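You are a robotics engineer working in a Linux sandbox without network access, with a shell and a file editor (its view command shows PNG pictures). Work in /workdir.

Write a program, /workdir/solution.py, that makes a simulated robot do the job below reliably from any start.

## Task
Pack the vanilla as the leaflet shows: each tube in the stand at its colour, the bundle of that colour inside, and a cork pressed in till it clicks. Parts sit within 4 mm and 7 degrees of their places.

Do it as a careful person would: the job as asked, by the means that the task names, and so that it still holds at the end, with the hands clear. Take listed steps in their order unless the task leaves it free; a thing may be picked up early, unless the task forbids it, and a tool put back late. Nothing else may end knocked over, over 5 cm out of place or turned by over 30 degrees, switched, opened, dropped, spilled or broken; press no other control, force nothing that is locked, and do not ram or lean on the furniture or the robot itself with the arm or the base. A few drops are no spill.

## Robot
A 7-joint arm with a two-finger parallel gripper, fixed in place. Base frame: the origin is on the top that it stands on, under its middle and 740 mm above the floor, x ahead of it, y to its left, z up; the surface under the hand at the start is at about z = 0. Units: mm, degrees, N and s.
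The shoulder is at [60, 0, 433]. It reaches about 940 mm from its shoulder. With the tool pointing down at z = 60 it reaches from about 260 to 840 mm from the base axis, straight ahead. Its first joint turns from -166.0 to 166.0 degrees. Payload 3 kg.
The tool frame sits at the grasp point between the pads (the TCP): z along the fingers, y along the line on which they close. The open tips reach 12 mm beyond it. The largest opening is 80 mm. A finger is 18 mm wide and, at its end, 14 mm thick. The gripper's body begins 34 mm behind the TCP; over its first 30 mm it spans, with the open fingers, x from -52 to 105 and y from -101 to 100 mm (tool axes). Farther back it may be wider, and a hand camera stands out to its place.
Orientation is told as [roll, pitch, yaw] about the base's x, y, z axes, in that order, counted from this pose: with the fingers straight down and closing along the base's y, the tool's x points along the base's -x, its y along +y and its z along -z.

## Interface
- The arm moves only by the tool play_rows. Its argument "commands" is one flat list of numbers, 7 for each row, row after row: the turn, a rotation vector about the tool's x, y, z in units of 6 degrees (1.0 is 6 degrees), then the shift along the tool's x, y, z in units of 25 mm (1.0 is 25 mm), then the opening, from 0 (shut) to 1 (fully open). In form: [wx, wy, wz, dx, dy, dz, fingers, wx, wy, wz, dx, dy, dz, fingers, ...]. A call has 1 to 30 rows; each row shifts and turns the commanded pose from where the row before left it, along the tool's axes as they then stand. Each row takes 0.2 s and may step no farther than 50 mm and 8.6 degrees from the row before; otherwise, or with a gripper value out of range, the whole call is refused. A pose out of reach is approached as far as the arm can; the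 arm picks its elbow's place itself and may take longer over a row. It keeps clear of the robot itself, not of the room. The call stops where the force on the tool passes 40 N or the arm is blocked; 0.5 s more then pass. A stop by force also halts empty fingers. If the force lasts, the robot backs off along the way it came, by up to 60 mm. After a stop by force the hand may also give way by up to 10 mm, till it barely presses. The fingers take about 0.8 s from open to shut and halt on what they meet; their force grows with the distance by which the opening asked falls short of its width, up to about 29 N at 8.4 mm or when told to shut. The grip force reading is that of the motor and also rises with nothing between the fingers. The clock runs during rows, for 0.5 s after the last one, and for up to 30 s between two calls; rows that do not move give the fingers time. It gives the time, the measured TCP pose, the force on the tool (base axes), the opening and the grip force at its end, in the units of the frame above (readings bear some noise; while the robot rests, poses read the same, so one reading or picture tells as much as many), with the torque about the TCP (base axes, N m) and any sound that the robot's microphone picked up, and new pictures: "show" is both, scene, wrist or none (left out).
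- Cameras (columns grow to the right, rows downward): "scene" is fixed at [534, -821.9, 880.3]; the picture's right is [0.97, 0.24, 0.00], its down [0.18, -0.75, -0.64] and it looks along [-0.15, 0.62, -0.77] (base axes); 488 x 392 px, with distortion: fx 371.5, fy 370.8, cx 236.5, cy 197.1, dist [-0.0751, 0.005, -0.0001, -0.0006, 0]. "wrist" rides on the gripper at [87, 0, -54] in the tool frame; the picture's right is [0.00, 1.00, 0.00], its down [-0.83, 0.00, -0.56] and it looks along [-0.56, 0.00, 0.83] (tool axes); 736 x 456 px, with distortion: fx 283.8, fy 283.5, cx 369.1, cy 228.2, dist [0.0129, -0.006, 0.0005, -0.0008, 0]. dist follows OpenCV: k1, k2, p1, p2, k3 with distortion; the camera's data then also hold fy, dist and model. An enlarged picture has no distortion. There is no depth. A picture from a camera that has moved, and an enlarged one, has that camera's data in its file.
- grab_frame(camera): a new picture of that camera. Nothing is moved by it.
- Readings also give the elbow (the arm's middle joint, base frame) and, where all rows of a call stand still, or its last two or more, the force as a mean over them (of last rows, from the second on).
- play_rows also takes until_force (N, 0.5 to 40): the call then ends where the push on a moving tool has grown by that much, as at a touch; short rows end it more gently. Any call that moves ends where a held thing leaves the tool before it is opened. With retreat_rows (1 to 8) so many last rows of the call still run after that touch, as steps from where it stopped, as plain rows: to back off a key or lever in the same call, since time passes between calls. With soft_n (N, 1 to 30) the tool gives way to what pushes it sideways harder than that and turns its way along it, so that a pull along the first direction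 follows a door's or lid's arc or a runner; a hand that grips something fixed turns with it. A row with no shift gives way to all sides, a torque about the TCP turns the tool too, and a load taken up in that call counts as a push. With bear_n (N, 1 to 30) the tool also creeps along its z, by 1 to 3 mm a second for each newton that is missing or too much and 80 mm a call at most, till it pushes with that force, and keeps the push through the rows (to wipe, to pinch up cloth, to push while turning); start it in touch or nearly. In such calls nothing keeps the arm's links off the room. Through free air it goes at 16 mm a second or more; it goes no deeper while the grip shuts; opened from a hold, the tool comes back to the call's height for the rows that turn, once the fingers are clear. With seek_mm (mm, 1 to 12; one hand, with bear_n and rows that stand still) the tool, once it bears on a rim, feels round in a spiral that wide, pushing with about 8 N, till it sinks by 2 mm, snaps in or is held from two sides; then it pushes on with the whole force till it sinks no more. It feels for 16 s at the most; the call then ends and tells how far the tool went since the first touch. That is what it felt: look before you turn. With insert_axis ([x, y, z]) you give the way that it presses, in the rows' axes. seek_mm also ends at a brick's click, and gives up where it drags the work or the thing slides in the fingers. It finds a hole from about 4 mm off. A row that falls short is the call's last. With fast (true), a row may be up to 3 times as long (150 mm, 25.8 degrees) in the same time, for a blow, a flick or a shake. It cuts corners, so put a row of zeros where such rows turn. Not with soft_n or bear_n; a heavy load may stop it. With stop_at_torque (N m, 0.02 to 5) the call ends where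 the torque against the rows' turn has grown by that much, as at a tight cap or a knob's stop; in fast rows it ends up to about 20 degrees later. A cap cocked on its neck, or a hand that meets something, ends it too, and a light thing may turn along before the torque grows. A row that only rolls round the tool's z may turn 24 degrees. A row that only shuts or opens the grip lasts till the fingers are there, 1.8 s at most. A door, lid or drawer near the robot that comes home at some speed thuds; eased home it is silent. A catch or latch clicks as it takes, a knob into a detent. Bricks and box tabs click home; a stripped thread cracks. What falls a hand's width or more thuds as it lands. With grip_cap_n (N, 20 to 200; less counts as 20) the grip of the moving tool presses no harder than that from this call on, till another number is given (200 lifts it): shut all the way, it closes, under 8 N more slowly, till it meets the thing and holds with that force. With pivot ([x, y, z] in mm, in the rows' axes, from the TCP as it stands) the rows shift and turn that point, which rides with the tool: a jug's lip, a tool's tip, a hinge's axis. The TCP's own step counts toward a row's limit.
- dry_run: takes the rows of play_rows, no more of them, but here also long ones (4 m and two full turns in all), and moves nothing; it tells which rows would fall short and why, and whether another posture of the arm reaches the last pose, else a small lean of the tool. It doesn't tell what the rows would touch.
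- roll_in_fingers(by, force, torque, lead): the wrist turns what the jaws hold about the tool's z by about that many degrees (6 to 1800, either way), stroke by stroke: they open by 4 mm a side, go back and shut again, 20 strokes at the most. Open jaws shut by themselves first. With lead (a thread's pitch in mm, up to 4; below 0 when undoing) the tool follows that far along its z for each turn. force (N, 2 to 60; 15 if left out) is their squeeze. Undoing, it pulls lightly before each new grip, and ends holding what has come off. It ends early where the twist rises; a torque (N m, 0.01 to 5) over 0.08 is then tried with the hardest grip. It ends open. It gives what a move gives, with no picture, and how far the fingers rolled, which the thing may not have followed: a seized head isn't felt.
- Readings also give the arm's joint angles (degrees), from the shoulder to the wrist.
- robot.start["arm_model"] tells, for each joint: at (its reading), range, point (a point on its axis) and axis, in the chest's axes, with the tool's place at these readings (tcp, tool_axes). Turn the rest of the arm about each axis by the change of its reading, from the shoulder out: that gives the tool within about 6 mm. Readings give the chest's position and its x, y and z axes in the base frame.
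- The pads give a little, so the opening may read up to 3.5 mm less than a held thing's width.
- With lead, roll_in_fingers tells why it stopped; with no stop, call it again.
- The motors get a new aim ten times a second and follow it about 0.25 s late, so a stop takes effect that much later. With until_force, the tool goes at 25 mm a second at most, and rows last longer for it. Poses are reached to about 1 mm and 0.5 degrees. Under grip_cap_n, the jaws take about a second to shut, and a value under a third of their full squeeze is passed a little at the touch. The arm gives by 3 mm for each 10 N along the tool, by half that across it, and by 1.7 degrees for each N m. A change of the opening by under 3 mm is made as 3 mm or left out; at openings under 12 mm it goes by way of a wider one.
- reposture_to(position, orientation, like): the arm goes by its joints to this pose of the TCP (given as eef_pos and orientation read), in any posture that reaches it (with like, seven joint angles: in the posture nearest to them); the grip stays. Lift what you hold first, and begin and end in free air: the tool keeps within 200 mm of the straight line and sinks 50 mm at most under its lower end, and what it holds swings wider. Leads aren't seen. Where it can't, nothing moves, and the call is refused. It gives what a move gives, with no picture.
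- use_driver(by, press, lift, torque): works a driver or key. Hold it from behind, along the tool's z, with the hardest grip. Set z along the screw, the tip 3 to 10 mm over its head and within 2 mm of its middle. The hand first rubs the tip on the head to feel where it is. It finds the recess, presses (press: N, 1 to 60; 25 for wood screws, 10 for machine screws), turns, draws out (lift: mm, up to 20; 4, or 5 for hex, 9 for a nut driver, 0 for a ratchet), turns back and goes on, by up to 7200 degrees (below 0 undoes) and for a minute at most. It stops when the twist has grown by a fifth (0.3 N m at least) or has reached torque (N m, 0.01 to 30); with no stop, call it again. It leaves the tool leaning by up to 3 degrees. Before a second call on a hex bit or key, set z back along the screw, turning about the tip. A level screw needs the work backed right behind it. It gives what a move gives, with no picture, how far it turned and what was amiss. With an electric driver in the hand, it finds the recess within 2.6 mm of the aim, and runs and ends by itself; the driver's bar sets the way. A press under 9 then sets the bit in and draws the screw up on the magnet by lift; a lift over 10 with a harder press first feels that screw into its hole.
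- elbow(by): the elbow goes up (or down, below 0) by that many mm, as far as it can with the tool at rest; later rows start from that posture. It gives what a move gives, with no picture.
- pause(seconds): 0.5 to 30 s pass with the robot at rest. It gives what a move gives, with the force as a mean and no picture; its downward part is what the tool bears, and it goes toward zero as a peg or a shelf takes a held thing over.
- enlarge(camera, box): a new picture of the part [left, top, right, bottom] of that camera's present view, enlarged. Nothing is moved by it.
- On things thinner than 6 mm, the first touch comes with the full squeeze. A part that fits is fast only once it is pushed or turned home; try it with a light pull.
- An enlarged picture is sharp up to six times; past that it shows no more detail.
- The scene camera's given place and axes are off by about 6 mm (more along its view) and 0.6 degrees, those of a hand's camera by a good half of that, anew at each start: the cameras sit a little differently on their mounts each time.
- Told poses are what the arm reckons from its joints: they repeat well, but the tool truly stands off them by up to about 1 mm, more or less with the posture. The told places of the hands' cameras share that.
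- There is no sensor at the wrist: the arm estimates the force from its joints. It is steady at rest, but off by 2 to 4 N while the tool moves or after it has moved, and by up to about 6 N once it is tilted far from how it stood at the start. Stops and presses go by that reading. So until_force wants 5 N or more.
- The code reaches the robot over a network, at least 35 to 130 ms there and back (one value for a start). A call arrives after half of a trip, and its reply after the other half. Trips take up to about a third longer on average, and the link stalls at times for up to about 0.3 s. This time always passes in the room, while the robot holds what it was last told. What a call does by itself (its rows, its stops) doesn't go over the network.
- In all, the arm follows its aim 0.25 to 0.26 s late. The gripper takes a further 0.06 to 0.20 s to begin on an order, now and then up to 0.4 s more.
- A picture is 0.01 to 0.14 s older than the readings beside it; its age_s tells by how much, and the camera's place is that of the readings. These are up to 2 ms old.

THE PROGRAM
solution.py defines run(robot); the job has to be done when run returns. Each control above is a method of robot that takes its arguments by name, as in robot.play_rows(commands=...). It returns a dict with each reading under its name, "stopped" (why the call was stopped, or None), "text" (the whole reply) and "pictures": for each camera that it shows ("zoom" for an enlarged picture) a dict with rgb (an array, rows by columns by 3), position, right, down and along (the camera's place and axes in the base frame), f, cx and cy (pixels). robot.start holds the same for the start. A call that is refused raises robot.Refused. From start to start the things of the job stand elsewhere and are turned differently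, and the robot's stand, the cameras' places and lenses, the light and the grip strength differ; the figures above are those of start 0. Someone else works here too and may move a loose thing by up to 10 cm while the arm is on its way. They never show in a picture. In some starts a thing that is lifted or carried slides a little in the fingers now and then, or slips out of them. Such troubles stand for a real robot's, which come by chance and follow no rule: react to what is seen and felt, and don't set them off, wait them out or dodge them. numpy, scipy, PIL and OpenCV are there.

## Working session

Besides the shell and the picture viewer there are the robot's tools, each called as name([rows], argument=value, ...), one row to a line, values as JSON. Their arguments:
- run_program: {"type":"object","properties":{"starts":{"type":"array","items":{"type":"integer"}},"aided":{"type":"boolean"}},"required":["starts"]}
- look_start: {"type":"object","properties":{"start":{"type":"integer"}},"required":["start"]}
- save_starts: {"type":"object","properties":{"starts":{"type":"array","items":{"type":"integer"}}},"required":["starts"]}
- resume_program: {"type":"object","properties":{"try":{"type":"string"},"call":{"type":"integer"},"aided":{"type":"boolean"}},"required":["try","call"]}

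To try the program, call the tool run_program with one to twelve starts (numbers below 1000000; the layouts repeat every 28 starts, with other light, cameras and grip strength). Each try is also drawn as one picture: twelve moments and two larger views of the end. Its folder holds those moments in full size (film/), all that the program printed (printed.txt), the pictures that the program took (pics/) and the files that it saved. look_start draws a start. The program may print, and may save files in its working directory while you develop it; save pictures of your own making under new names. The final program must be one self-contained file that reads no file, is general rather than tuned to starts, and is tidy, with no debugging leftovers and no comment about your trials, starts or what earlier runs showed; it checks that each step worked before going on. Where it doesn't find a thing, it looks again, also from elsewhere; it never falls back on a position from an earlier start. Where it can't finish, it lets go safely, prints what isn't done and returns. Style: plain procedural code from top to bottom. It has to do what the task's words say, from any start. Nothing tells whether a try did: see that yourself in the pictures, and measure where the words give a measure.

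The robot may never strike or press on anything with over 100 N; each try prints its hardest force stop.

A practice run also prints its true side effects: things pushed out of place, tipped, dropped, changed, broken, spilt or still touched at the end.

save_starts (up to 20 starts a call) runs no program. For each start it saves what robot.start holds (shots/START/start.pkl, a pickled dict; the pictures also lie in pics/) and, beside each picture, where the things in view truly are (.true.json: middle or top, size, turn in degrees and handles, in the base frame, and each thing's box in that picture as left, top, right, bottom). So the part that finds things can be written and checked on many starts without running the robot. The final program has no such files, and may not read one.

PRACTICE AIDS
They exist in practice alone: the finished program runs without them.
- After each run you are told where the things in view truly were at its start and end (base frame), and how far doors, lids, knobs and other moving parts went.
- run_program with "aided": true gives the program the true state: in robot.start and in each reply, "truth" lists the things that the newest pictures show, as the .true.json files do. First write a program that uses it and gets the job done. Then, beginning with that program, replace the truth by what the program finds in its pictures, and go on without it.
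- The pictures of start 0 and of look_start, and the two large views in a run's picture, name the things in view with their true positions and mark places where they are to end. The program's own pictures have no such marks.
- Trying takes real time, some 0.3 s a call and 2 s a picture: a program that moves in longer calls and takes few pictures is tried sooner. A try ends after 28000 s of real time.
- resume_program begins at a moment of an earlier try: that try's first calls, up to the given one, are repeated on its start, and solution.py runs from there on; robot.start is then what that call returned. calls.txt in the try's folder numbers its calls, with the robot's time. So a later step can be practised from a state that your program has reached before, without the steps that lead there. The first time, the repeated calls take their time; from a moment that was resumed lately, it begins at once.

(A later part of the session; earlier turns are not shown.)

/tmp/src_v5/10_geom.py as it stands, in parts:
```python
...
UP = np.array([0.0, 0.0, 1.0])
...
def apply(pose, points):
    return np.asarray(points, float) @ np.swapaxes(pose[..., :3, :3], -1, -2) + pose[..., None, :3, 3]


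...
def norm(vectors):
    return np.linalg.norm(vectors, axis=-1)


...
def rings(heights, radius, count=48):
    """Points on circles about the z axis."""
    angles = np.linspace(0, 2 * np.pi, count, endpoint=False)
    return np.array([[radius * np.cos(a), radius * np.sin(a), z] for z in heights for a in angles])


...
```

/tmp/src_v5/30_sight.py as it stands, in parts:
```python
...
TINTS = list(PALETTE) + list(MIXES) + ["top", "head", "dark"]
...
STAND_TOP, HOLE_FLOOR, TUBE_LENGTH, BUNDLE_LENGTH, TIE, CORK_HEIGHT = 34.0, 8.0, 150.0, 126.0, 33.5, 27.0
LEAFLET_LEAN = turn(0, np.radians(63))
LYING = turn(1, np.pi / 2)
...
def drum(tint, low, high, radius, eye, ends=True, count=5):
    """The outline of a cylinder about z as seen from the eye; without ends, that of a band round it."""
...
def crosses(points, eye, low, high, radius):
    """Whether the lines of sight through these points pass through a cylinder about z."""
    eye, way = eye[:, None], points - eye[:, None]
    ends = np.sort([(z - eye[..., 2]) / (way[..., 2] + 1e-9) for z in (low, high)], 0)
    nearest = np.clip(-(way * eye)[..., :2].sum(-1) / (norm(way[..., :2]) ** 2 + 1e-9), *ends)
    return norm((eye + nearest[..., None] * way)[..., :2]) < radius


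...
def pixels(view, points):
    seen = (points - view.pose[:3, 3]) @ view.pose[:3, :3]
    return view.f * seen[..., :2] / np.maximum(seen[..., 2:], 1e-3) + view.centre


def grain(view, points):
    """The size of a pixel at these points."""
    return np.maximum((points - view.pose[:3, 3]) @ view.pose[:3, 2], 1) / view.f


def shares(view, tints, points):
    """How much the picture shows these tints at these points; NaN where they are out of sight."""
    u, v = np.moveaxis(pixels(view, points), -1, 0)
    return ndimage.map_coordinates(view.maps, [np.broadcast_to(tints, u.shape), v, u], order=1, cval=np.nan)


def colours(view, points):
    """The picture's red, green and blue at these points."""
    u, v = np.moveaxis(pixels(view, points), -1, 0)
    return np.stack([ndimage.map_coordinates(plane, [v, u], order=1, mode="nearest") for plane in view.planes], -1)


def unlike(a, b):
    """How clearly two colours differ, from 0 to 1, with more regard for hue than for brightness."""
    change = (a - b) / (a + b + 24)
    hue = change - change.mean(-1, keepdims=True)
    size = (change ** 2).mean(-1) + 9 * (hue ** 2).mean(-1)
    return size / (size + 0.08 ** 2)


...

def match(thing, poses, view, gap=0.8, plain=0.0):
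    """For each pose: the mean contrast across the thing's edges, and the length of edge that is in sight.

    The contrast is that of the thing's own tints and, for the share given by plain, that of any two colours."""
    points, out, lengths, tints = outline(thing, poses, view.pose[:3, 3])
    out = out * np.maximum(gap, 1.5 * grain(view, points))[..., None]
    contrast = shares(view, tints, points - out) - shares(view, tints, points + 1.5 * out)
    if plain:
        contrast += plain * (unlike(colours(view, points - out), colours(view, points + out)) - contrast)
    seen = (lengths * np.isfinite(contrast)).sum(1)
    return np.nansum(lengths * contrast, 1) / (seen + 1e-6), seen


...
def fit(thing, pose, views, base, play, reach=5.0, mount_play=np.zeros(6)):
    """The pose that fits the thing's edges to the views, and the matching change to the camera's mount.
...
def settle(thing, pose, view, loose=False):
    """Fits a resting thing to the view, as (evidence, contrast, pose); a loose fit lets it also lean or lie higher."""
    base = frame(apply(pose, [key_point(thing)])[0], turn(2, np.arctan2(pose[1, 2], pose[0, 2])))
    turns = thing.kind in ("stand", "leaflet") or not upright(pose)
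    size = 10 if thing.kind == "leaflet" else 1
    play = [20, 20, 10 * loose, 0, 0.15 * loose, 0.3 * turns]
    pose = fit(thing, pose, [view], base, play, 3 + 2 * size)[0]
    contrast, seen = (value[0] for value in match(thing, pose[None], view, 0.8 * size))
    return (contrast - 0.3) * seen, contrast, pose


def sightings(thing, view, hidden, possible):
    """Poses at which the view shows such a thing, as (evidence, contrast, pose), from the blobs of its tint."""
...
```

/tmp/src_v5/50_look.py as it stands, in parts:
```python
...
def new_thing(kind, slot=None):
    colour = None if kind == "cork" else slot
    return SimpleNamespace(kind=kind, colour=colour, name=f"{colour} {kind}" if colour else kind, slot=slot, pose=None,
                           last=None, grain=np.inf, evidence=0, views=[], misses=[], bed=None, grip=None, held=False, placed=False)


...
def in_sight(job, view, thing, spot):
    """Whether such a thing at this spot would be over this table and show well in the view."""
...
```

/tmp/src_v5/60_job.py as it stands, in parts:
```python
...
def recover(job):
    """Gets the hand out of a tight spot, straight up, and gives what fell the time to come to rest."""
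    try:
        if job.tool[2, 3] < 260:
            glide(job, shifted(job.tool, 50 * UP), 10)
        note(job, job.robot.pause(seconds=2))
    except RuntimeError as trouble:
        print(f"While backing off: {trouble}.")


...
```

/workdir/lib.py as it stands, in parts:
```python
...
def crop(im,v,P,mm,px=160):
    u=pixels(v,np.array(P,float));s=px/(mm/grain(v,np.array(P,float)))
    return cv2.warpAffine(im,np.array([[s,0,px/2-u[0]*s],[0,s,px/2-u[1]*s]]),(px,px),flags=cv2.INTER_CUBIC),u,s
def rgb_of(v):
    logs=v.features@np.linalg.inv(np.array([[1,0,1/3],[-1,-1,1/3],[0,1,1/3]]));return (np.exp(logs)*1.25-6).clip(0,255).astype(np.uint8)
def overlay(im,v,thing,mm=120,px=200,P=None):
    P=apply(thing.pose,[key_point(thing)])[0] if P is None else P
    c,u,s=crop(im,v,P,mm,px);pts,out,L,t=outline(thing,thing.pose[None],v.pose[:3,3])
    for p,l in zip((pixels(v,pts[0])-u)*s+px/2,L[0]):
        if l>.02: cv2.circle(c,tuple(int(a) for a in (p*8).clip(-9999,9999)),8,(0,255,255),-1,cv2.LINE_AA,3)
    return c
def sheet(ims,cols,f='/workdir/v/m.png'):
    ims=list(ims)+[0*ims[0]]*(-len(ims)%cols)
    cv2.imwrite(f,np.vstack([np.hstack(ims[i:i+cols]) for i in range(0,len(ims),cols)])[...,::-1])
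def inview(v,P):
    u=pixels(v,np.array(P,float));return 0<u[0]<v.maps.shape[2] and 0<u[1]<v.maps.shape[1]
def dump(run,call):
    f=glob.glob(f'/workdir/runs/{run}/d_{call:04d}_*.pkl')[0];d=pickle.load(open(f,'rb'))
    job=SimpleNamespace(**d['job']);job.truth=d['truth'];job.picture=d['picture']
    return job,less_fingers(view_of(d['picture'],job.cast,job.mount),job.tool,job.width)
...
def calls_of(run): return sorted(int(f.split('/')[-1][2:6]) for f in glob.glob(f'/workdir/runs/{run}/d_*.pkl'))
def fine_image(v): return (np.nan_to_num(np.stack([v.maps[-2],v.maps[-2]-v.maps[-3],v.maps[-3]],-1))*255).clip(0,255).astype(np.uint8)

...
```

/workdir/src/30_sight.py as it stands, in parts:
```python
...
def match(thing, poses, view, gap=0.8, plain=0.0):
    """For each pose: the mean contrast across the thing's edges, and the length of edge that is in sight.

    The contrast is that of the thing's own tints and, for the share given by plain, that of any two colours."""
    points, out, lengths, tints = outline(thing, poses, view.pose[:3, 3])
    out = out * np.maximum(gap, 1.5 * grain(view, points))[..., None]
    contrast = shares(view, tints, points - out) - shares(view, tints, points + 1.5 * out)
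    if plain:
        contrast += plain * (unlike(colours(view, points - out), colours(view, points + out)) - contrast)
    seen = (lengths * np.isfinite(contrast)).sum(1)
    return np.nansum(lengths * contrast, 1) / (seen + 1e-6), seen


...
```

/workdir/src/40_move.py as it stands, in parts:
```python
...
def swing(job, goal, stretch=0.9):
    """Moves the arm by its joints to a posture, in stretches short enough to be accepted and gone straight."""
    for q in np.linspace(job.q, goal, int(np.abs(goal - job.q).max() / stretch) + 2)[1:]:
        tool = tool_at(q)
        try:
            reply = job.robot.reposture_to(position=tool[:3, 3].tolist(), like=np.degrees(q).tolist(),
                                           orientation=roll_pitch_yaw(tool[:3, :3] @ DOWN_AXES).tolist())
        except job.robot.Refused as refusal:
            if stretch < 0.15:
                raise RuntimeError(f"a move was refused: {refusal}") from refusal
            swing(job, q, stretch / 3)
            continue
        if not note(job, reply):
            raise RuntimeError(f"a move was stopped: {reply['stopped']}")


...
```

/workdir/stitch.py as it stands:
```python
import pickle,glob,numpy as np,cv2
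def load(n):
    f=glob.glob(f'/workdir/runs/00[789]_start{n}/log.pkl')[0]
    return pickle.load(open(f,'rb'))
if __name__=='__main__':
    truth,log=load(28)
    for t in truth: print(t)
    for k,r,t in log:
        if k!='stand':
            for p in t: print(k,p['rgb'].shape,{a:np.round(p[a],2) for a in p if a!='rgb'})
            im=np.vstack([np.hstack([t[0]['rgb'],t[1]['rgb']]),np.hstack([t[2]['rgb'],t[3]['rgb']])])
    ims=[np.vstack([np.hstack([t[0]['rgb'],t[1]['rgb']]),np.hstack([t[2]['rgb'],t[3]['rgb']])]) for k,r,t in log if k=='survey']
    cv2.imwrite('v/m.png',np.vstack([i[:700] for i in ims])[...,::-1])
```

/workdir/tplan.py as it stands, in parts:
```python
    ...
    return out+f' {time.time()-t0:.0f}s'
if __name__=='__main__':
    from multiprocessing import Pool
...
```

View /workdir/v/m.png

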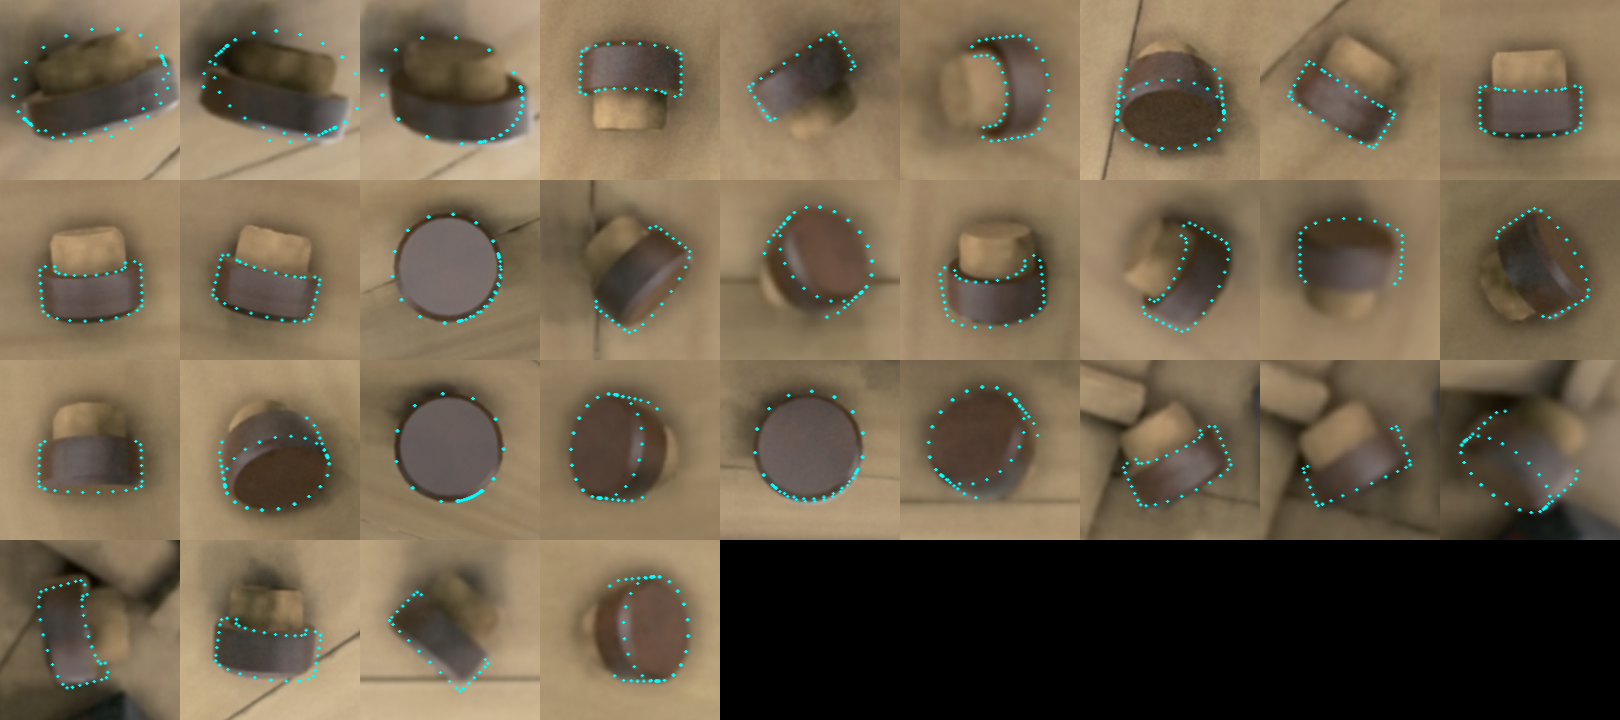

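```bash
cd /workdir; export OMP_NUM_THREADS=1 OPENBLAS_NUM_THREADS=1; cat > /tmp/mk.py <<'E'
# crops of views round true corks (all rests) and round earlier false candidates
import sys,collections; sys.path.insert(0,'/workdir')
from lib import *
from multiprocessing import Pool
def cut(v,P):
    u=pixels(v,P);h=int(75/grain(v,P));x0,y0=max(0,int(u[0])-h),max(0,int(u[1])-h);x1,y1=int(u[0])+h,int(u[1])+h
    return SimpleNamespace(pose=v.pose,f=v.f,centre=v.centre-[x0,y0],features=v.features[y0:y1,x0:x1].copy(),maps=v.maps[:,y0:y1,x0:x1].astype(np.float16),planes=v.planes[:,y0:y1,x0:x1].copy())
LY={(r,c):p for r,c,p in pickle.load(open('/tmp/lyingD.pkl','rb')) if r!='016_start8'}
def one(a):
    run,c=a;job,v=dump(run,c);out=[]
    if job.leaflet.pose is None or any(t.held and t.kind=='cork' for t in job.things): return []
    th=new_thing('cork');T=[t for t in job.truth if 'cork' in t['name']]
    rng=np.random.default_rng(c)
    for t in T:
        C=np.array(t['centre'],float)
        if C[2]<40 and inview(v,C) and grain(v,C)<1.45 and np.isfinite(shares(v,0,C+rings([0],22,8))).all() and in_sight(job,v,th,C):
            if 10<t['tilt']<170:
                if (run,c) in LY and norm(apply(LY[run,c],[[0,0,13.5]])[0]-C)<2: out.append(dict(run=run,c=c,C=C,axis=LY[run,c][:3,2],v=cut(v,C)))
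            elif rng.random()<(.06 if t['tilt']<10 else .35): out.append(dict(run=run,c=c,C=C,axis=UP*(1 if t['tilt']<10 else -1),v=cut(v,C)))
    if c%3==0:
        hidden=[job.stand]+[t for t in job.things if t.placed];got=[np.array(t['centre'],float) for t in T]
        for ev,con,pose in sightings(th,v,hidden,lambda p:in_sight(job,v,th,p)):
            p=apply(pose,[[0,0,13.5]])[0]
            if ev>4 and inview(v,p) and not any(norm(p-g)<45 for g in got): got.append(p);out.append(dict(run=run,c=c,C=p,axis=None,v=cut(v,p)))
    return out
runs=sorted(r.split('/')[-1] for r in glob.glob('runs/01[79]_*'))
with Pool(2) as p: R=sum(p.map(one,[(r,c) for r in runs for c in calls_of(r)[3:]],4),[])
pickle.dump(R,open('/tmp/corkset.pkl','wb'))
print(collections.Counter('false' if r['axis'] is None else round(r['axis'][2],0) for r in R))
E
time timeout 560 python3 /tmp/mk.py; ls -la /tmp/corkset.pkl
```

```text
Counter({np.float64(-1.0): 65, np.float64(1.0): 48, np.float64(-0.0): 46, 'false': 38})
-rw-r--r-- 1 agent agent 515599369 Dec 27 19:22 /tmp/corkset.pkl
real	4m3.171s
user	7m47.171s
sys	0m12.074s
```

```bash
cd /workdir; export OMP_NUM_THREADS=1 OPENBLAS_NUM_THREADS=1; cat > tset.py <<'E'
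import sys,collections; sys.path.insert(0,'/workdir')
import lib
from lib import *
from multiprocessing import Pool
R=pickle.load(open('/tmp/corkset.pkl','rb'))
def one(k):
    r=R[k];v=SimpleNamespace(**vars(r['v']));v.maps=v.maps.astype(np.float32);th=new_thing('cork')
    S=lib.sightings(th,v,[],lambda s:norm(s-r['C'])<40)
    if not S: return (-99,0,99,180,None)
    e,c,p=S[0]
    return e,c,norm(apply(p,[[0,0,13.5]])[0]-r['C']),0 if r['axis'] is None else np.degrees(np.arccos(np.clip(p[:3,2]@r['axis'],-1,1))),p
def report(tag,proof=(17,.5)):
    with Pool(2) as p: O=p.map(one,range(len(R)),4)
    print('==',tag)
    for name,sel in (('up',lambda a:a is not None and a[2]>.9),('inv',lambda a:a is not None and a[2]<-.9),('lying',lambda a:a is not None and abs(a[2])<.9),('false',lambda a:a is None)):
        o=np.array([x[:4] for x,r in zip(O,R) if sel(r['axis'])]);acc=(o[:,0]>proof[0])&(o[:,1]>proof[1]);good=(o[:,2]<5)&(o[:,3]<30)
        print(f'{name:6}',len(o),'right',good.sum(),'accepted',acc.sum(),'accepted wrong',(acc&~good).sum(),'ev',np.percentile(o[:,0],[5,25,50,90,100]).round(),'con',np.percentile(o[:,1],[5,25,50,90,100]).round(2))
    return O
def gallery(O,pick):
    ims=[]
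    for o,r in zip(O,R):
        if pick(o,r):
            v=SimpleNamespace(**vars(r['v']));v.maps=v.maps.astype(np.float32);th=new_thing('cork');th.pose=o[4]
            im=(255*(rgb_of(v)/255.)**.7).astype(np.uint8)
            a=np.vstack([crop(im,v,r['C'],70,130)[0],overlay(fine_image(v),v,th,70,130,r['C']) if o[4] is not None else crop(fine_image(v),v,r['C'],70,130)[0]])
            cv2.putText(a,f"{o[0]:.0f} {o[1]:.2f} d{o[2]:.0f} a{o[3]:.0f}",(1,10),0,.38,(255,255,0),1);cv2.putText(a,f"{r['run'][9:]}/{r['c']} {'F' if r['axis'] is None else round(r['axis'][2],1)}",(1,142),0,.38,(255,255,255),1);ims.append(a)
    sheet(ims[:36],12)
if __name__=='__main__':
    O=report('now');gallery(O,lambda o,r:(r['axis'] is None)==(o[0]>17 and o[1]>.5) or r['axis'] is not None and (o[2]>5 or o[3]>30))
E
time timeout 560 python3 tset.py
```

```text
== now
up     48 right 45 accepted 44 accepted wrong 0 ev [ 8. 26. 35. 43. 47.] con [0.38 0.56 0.65 0.73 0.8 ]
inv    65 right 64 accepted 62 accepted wrong 1 ev [21. 30. 35. 45. 48.] con [0.55 0.64 0.69 0.85 0.9 ]
lying  46 right 37 accepted 32 accepted wrong 4 ev [ 1. 14. 23. 33. 43.] con [0.31 0.51 0.6  0.73 0.84]
false  38 right 37 accepted 1 accepted wrong 0 ev [ 4.  6.  7. 11. 18.] con [0.36 0.41 0.45 0.54 0.68]
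real	0m22.292s
user	0m41.290s
sys	0m0.890s
```

View /workdir/v/m.png

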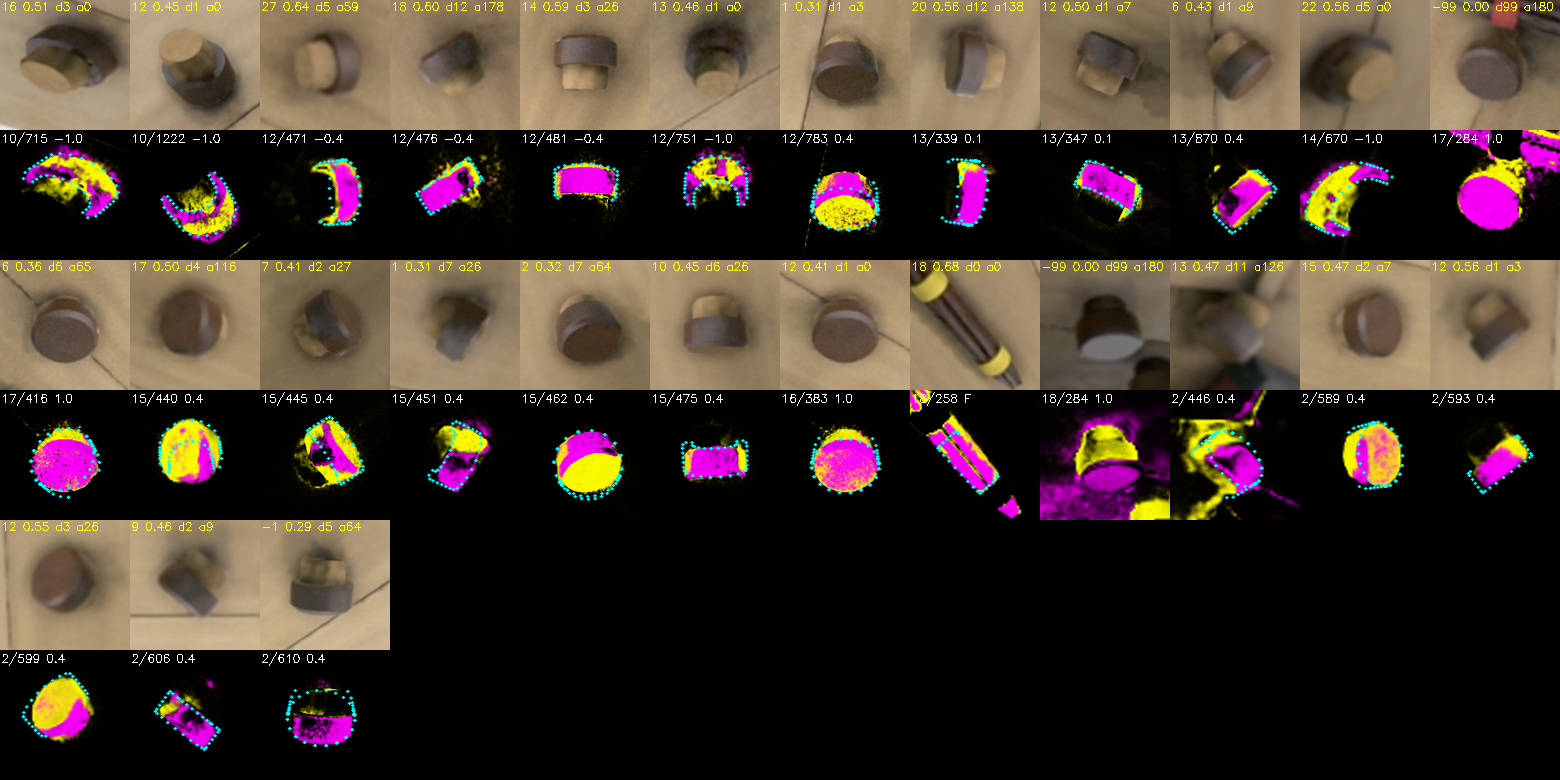

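```bash
cd /workdir; export OMP_NUM_THREADS=1 OPENBLAS_NUM_THREADS=1; cat > /tmp/v1.py <<'E'
import sys; sys.path.insert(0,'/workdir')
import tset,lib
from lib import *
O=SimpleNamespace(gap=.8,top=.4,toponly=False,plain=0,stem=0,hi=25.5,lo=12.6,rad=16.8,rear=False)
oldoutline=lib.outline
def outline(thing,poses,eye):
    O.up=poses[:,2,2:3]
    return oldoutline(thing,poses,eye)
lib.outline=outline
def cork_faces(held,eye):
    below, rise = eye[:, 2:] < 12, (eye[:, 2:] - 26) / norm(eye)[:, None]
    up=O.up if O.toponly and hasattr(O,'up') and len(O.up)==len(eye) else 1
    head = drum("head", O.lo, O.hi, O.rad, eye)
    _, points, steps = stem=drum("wood", 0.5, 12.6, 11.7, eye)
    F=[(0.8 * (~crosses(head[1], eye, 0.5, 12.6, 13.5) | (O.rear & ~below & (up<.9))), head),
            (0.8 * (below & crosses(points, eye, 12.6, 25, 14.5)), ("head", points, -steps)),
            (O.top * (rise > 0.35)*(up>.9), drum("top", 24, 25.5, 16.8, eye))]
    if O.stem: F.append((O.stem*~crosses(points,eye,12.6,25.5,17.5),stem))
    return F
lib.cork_faces=cork_faces
oldmatch=lib.match
def match(thing,poses,view,gap=.8,plain=0.):
    return oldmatch(thing,poses,view,max(gap,O.gap),O.plain if gap<1 else 0)
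lib.match=match
base=dict(vars(O))
for k in eval(sys.argv[1]):
    vars(O).update(base);vars(O).update(k);r=tset.report(str(k))
tset.gallery(r,lambda o,r:(r['axis'] is None)==(o[0]>17 and o[1]>.5) or r['axis'] is not None and (o[2]>5 or o[3]>30))
E
time timeout 560 python3 /tmp/v1.py "[dict(gap=1.5),dict(toponly=True),dict(gap=1.5,toponly=True),dict(gap=1.5,toponly=True,plain=.35),dict(gap=1.5,toponly=True,plain=.35,stem=.4),dict(gap=1.5,toponly=True,rear=True),dict(gap=1.5,top=0),dict(gap=1.2,toponly=True,hi=24.8,lo=13.2)]"
```

```text
== {'gap': 1.5}
up     48 right 46 accepted 46 accepted wrong 0 ev [20. 36. 38. 46. 57.] con [0.51 0.64 0.68 0.76 0.86]
inv    65 right 64 accepted 64 accepted wrong 1 ev [21. 33. 43. 48. 52.] con [0.54 0.68 0.78 0.88 0.92]
lying  46 right 38 accepted 37 accepted wrong 5 ev [11. 19. 25. 40. 68.] con [0.46 0.56 0.65 0.86 0.93]
false  38 right 34 accepted 1 accepted wrong 0 ev [ 4.  5.  7. 11. 18.] con [0.36 0.41 0.44 0.57 0.71]
== {'toponly': True}
up     48 right 45 accepted 44 accepted wrong 0 ev [ 9. 26. 35. 43. 47.] con [0.41 0.56 0.65 0.73 0.8 ]
inv    65 right 64 accepted 62 accepted wrong 1 ev [21. 30. 35. 45. 48.] con [0.55 0.64 0.69 0.85 0.9 ]
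lying  46 right 36 accepted 33 accepted wrong 6 ev [ 7. 14. 21. 32. 40.] con [0.4  0.57 0.67 0.78 0.84]
false  38 right 36 accepted 1 accepted wrong 0 ev [ 3.  5.  7. 12. 18.] con [0.35 0.41 0.45 0.57 0.72]
== {'gap': 1.5, 'toponly': True}
up     48 right 46 accepted 46 accepted wrong 0 ev [20. 36. 38. 46. 57.] con [0.51 0.64 0.68 0.76 0.86]
inv    65 right 64 accepted 64 accepted wrong 1 ev [21. 33. 43. 48. 52.] con [0.54 0.68 0.78 0.88 0.92]
lying  46 right 36 accepted 39 accepted wrong 7 ev [11. 19. 24. 40. 47.] con [0.46 0.64 0.72 0.86 0.93]
false  38 right 33 accepted 1 accepted wrong 0 ev [ 3.  5.  7. 12. 18.] con [0.35 0.4  0.44 0.63 0.72]
== {'gap': 1.5, 'toponly': True, 'plain': 0.35}
up     48 right 46 accepted 46 accepted wrong 0 ev [32. 42. 46. 51. 59.] con [0.64 0.71 0.75 0.8  0.87]
inv    65 right 64 accepted 65 accepted wrong 1 ev [32. 40. 46. 51. 52.] con [0.68 0.76 0.83 0.89 0.93]
lying  46 right 28 accepted 41 accepted wrong 15 ev [18. 23. 29. 43. 45.] con [0.51 0.6  0.72 0.88 0.9 ]
false  38 right 34 accepted 4 accepted wrong 1 ev [ 7. 10. 12. 17. 22.] con [0.45 0.5  0.54 0.67 0.8 ]
== {'gap': 1.5, 'toponly': True, 'plain': 0.35, 'stem': 0.4}
up     48 right 46 accepted 46 accepted wrong 0 ev [30. 41. 44. 50. 56.] con [0.58 0.67 0.7  0.75 0.8 ]
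inv    65 right 64 accepted 65 accepted wrong 1 ev [32. 39. 46. 50. 52.] con [0.65 0.73 0.8  0.85 0.88]
lying  46 right 28 accepted 41 accepted wrong 15 ev [17. 23. 29. 41. 45.] con [0.51 0.57 0.63 0.77 0.9 ]
false  38 right 26 accepted 1 accepted wrong 1 ev [-99.   4.   9.  15.  19.] con [0.   0.36 0.44 0.52 0.8 ]
== {'gap': 1.5, 'toponly': True, 'rear': True}
up     48 right 46 accepted 46 accepted wrong 0 ev [20. 36. 38. 46. 57.] con [0.51 0.64 0.68 0.76 0.86]
inv    65 right 64 accepted 64 accepted wrong 1 ev [21. 33. 43. 48. 52.] con [0.54 0.68 0.78 0.88 0.92]
lying  46 right 36 accepted 42 accepted wrong 8 ev [14. 22. 28. 40. 48.] con [0.46 0.64 0.71 0.86 0.94]
false  38 right 23 accepted 1 accepted wrong 0 ev [-99.   1.   4.  11.  30.] con [0.   0.32 0.36 0.52 0.77]
== {'gap': 1.5, 'top': 0}
up     48 right 37 accepted 44 accepted wrong 9 ev [15. 22. 26. 32. 37.] con [0.53 0.65 0.7  0.79 0.87]
inv    65 right 64 accepted 64 accepted wrong 1 ev [21. 33. 43. 48. 52.] con [0.54 0.68 0.78 0.88 0.92]
lying  46 right 35 accepted 39 accepted wrong 8 ev [11. 20. 24. 40. 47.] con [0.46 0.64 0.72 0.86 0.93]
false  38 right 33 accepted 1 accepted wrong 0 ev [ 1.  5.  7. 12. 18.] con [0.32 0.4  0.44 0.63 0.72]
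== {'gap': 1.2, 'toponly': True, 'hi': 24.8, 'lo': 13.2}
up     48 right 46 accepted 46 accepted wrong 0 ev [20. 33. 38. 44. 52.] con [0.52 0.63 0.68 0.77 0.82]
inv    65 right 64 accepted 63 accepted wrong 1 ev [20. 32. 40. 47. 51.] con [0.53 0.67 0.77 0.86 0.91]
lying  46 right 35 accepted 35 accepted wrong 6 ev [10. 18. 23. 38. 46.] con [0.41 0.61 0.72 0.85 0.92]
false  38 right 26 accepted 0 accepted wrong 0 ev [-4.  4.  6. 10. 14.] con [0.24 0.38 0.43 0.54 0.71]
real	3m21.022s
user	6m31.429s
sys	0m3.180s
```

```bash
cd /workdir; export OMP_NUM_THREADS=1 OPENBLAS_NUM_THREADS=1; timeout 560 python3 /tmp/v1.py "[dict(gap=2,toponly=True,rear=True),dict(gap=1.5,toponly=True,rear=True,stem=.3),dict(gap=1.5,toponly=True,rear=True)]"
```

```text
== {'gap': 2, 'toponly': True, 'rear': True}
up     48 right 46 accepted 46 accepted wrong 0 ev [23. 41. 45. 54. 61.] con [0.54 0.7  0.75 0.82 0.9 ]
inv    65 right 64 accepted 64 accepted wrong 1 ev [23. 37. 45. 50. 55.] con [0.59 0.72 0.8  0.89 0.93]
lying  46 right 33 accepted 42 accepted wrong 10 ev [17. 26. 33. 42. 50.] con [0.53 0.7  0.78 0.88 0.94]
false  38 right 22 accepted 1 accepted wrong 0 ev [-99.   2.   5.  13.  33.] con [0.   0.34 0.37 0.53 0.81]
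== {'gap': 1.5, 'toponly': True, 'rear': True, 'stem': 0.3}
up     48 right 44 accepted 44 accepted wrong 1 ev [16. 32. 35. 44. 53.] con [0.48 0.6  0.62 0.7  0.78]
inv    65 right 64 accepted 63 accepted wrong 1 ev [20. 32. 42. 48. 52.] con [0.52 0.65 0.76 0.83 0.88]
lying  46 right 38 accepted 38 accepted wrong 4 ev [10. 19. 25. 37. 48.] con [0.41 0.55 0.64 0.76 0.94]
false  38 right 18 accepted 1 accepted wrong 0 ev [-99. -10.   0.   6.  27.] con [0.   0.16 0.3  0.4  0.66]
== {'gap': 1.5, 'toponly': True, 'rear': True}
up     48 right 46 accepted 46 accepted wrong 0 ev [20. 36. 38. 46. 57.] con [0.51 0.64 0.68 0.76 0.86]
inv    65 right 64 accepted 64 accepted wrong 1 ev [21. 33. 43. 48. 52.] con [0.54 0.68 0.78 0.88 0.92]
lying  46 right 36 accepted 42 accepted wrong 8 ev [14. 22. 28. 40. 48.] con [0.46 0.64 0.71 0.86 0.94]
false  38 right 23 accepted 1 accepted wrong 0 ev [-99.   1.   4.  11.  30.] con [0.   0.32 0.36 0.52 0.77]
```

View /workdir/v/m.png

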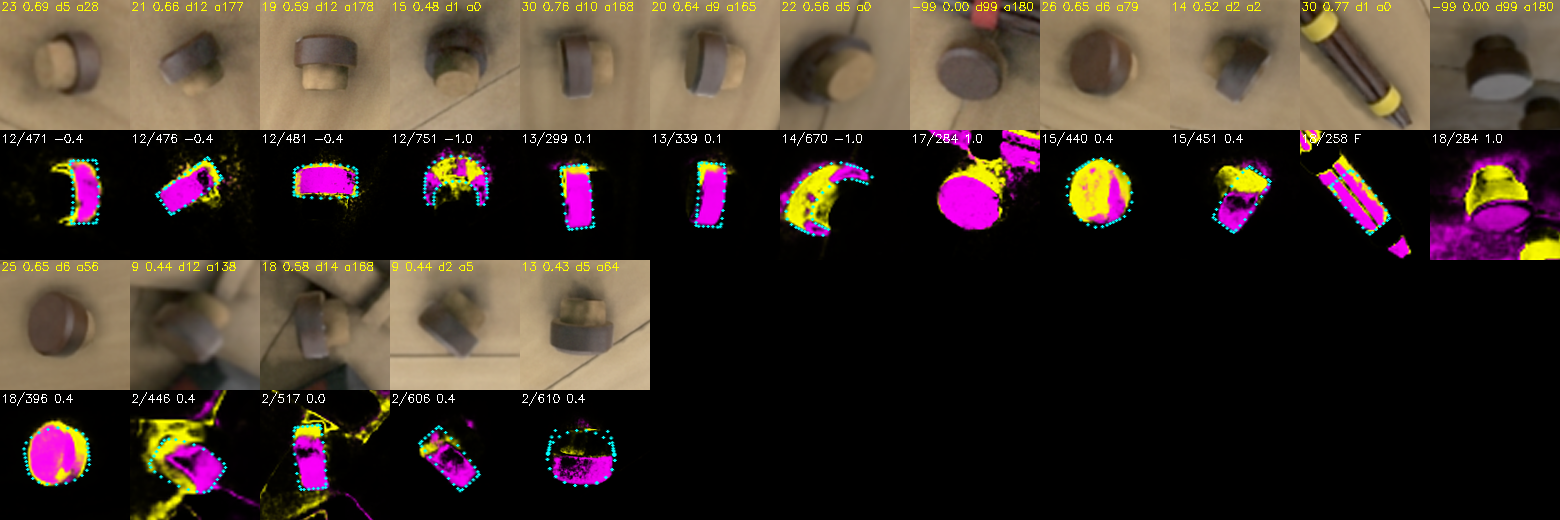

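```bash
cd /workdir; export OMP_NUM_THREADS=1 OPENBLAS_NUM_THREADS=1; python3 - <<'E'
s=open('/tmp/v1.py').read()
s=s.replace("F.append((O.stem*~crosses(points,eye,12.6,25.5,17.5),stem))","F.append((O.stem*(np.abs(up)<O.lim)*~crosses(points,eye,12.6,25.5,17.5),stem))")
s=s.replace("rear=False)","rear=False,lim=.9,sg=1)")
s=s.replace("""    return oldmatch(thing,poses,view,max(gap,O.gap),O.plain if gap<1 else 0)
""","""    points, out, lengths, tints = outline(thing, poses, view.pose[:3, 3])
    out = out * np.maximum(max(gap,O.gap), 1.5 * grain(view, points))[..., None]
    contrast = shares(view, tints, points - out) - shares(view, tints, points + 1.5 * out)
    plain=np.maximum(O.plain if gap<1 else 0,tints==TINTS.index('wood'))
    contrast += plain * (unlike(colours(view, points - out), colours(view, points + out)) - contrast)
    seen = (lengths * np.isfinite(contrast)).sum(1)
    return np.nansum(lengths * contrast, 1) / (seen + 1e-6), seen
""")
open('/tmp/v2.py','w').write(s)
E
timeout 560 python3 /tmp/v2.py "[dict(gap=1.5,toponly=True,rear=False,stem=.5),dict(gap=1.5,toponly=True,rear=True,stem=.8),dict(gap=1.5,toponly=True,rear=True,stem=.5,lim=2),dict(gap=1.5,toponly=True,rear=True,stem=.5)]"
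```

```text
== {'gap': 1.5, 'toponly': True, 'rear': False, 'stem': 0.5}
up     48 right 46 accepted 46 accepted wrong 0 ev [20. 36. 38. 46. 57.] con [0.51 0.64 0.68 0.76 0.86]
inv    65 right 63 accepted 64 accepted wrong 2 ev [21. 33. 43. 48. 52.] con [0.57 0.68 0.78 0.88 0.92]
lying  46 right 39 accepted 44 accepted wrong 6 ev [18. 23. 29. 43. 47.] con [0.51 0.64 0.69 0.79 0.93]
false  38 right 14 accepted 0 accepted wrong 0 ev [-16.   1.   5.  12.  15.] con [0.22 0.32 0.37 0.47 0.72]
== {'gap': 1.5, 'toponly': True, 'rear': True, 'stem': 0.8}
up     48 right 39 accepted 46 accepted wrong 7 ev [21. 36. 39. 46. 57.] con [0.52 0.65 0.69 0.78 0.86]
inv    65 right 63 accepted 64 accepted wrong 2 ev [22. 33. 43. 48. 52.] con [0.56 0.68 0.78 0.88 0.92]
lying  46 right 39 accepted 45 accepted wrong 6 ev [21. 31. 36. 45. 54.] con [0.53 0.63 0.68 0.77 0.93]
false  38 right 7 accepted 4 accepted wrong 4 ev [-5.  2.  6. 18. 21.] con [0.24 0.32 0.36 0.5  0.67]
== {'gap': 1.5, 'toponly': True, 'rear': True, 'stem': 0.5, 'lim': 2}
up     48 right 47 accepted 46 accepted wrong 0 ev [29. 39. 44. 52. 61.] con [0.57 0.64 0.69 0.78 0.84]
inv    65 right 64 accepted 64 accepted wrong 1 ev [24. 34. 43. 49. 52.] con [0.55 0.67 0.77 0.83 0.88]
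lying  46 right 36 accepted 45 accepted wrong 9 ev [19. 28. 34. 43. 52.] con [0.53 0.64 0.69 0.8  0.94]
false  38 right 9 accepted 2 accepted wrong 1 ev [-99.  -0.   5.  12.  26.] con [0.   0.3  0.35 0.45 0.65]
== {'gap': 1.5, 'toponly': True, 'rear': True, 'stem': 0.5}
up     48 right 44 accepted 46 accepted wrong 2 ev [20. 36. 38. 46. 57.] con [0.51 0.64 0.68 0.77 0.86]
inv    65 right 64 accepted 64 accepted wrong 1 ev [21. 33. 43. 48. 52.] con [0.54 0.68 0.78 0.88 0.92]
lying  46 right 37 accepted 45 accepted wrong 9 ev [19. 28. 34. 43. 52.] con [0.53 0.64 0.69 0.8  0.94]
false  38 right 9 accepted 2 accepted wrong 1 ev [-99.  -0.   4.  12.  26.] con [0.   0.3  0.35 0.45 0.65]
```

View /workdir/v/m.png

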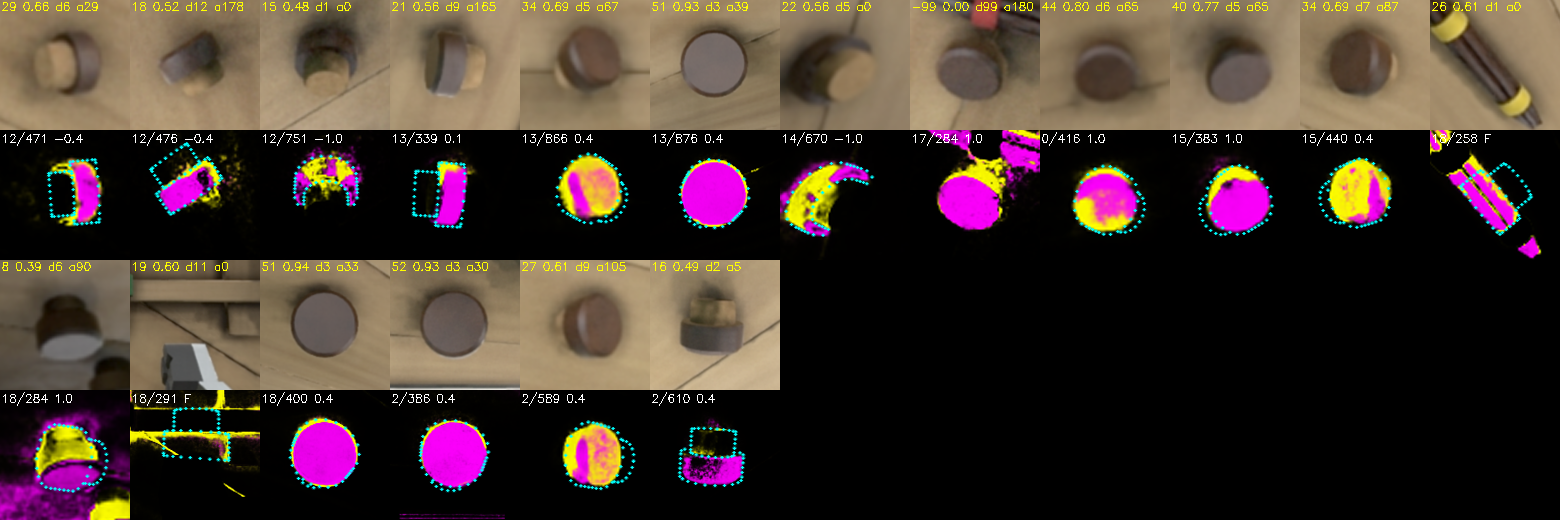

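```bash
cd /workdir; export OMP_NUM_THREADS=1 OPENBLAS_NUM_THREADS=1; python3 - <<'E'
import re
def sub(f,a,b):
    s=open(f).read(); assert s.count(a)==1,(f,a,s.count(a)); open(f,'w').write(s.replace(a,b))
f='src/30_sight.py'
sub(f,'''LEAFLET_LEAN = turn''','''MARGINS = {"leaflet": 8.0, "cork": 1.5}  # how far a thing's true edge may lie from its outline, where that is more than usual
LEAFLET_LEAN = turn''')
sub(f,'''def match(thing, poses, view, gap=0.8, plain=0.0):''','''def match(thing, poses, view, gap=None, plain=0.0):''')
sub(f,'''    out = out * np.maximum(gap, 1.5 * grain(view, points))[..., None]''','''    out = out * np.maximum(gap or MARGINS.get(thing.kind, 0.8), 1.5 * grain(view, points))[..., None]''')
sub(f,'''    size = 10 if thing.kind == "leaflet" else 1
    play = [20, 20, 10 * loose, 0, 0.15 * loose, 0.3 * turns]
    pose = fit(thing, pose, [view], base, play, 3 + 2 * size)[0]
    contrast, seen = (value[0] for value in match(thing, pose[None], view, 0.8 * size))
''','''    play = [20, 20, 10 * loose, 0, 0.15 * loose, 0.3 * turns]
    pose = fit(thing, pose, [view], base, play, 23 if thing.kind == "leaflet" else 5)[0]
    contrast, seen = (value[0] for value in match(thing, pose[None], view))
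''')
f='src/60_job.py'
sub(f,'''        except RuntimeError as trouble:
            print(f"Setback: {trouble}.")
            if thing.placed:''','''        except (RuntimeError, job.robot.Refused) as trouble:
            print(f"Setback: {trouble}.")
            if thing.placed:''')
E
timeout 200 python3 tset.py; ./build.sh dev "dict(tube=.08,bundle=.1,cork=.15,most=2,limit=1900)"; cat tr.sh
```

```text
== now
up     48 right 46 accepted 46 accepted wrong 0 ev [20. 36. 38. 46. 57.] con [0.51 0.64 0.68 0.76 0.86]
inv    65 right 64 accepted 64 accepted wrong 1 ev [21. 33. 43. 48. 52.] con [0.54 0.68 0.78 0.88 0.92]
lying  46 right 38 accepted 37 accepted wrong 5 ev [11. 19. 25. 40. 68.] con [0.46 0.56 0.65 0.86 0.93]
false  38 right 34 accepted 1 accepted wrong 0 ev [ 4.  5.  7. 11. 18.] con [0.36 0.41 0.44 0.57 0.71]
1494 solution.py
#!/bin/bash
# tr.sh run from to [pattern]
awk -v a=$2 -v b=$3 '{match($0,/c[0-9]+\]/); n=substr($0,RSTART+1,RLENGTH-2)+0; if(n>=a&&n<=b) print}' /workdir/runs/$1/trace.txt | grep -E "${4:-.}" | sed -E 's/^\[ *[0-9.]+ c([0-9]+)\] +/\1 /; s/stand@\[[^]]*\];? ?//; s/\.0([],])/\1/g; s/ \([0-9.]+s\)$//; s/; the commanded pose[^h]*(has|he )?.*heard/ heard/; s/, /,/g' | cut -c1-${W:-210}
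```

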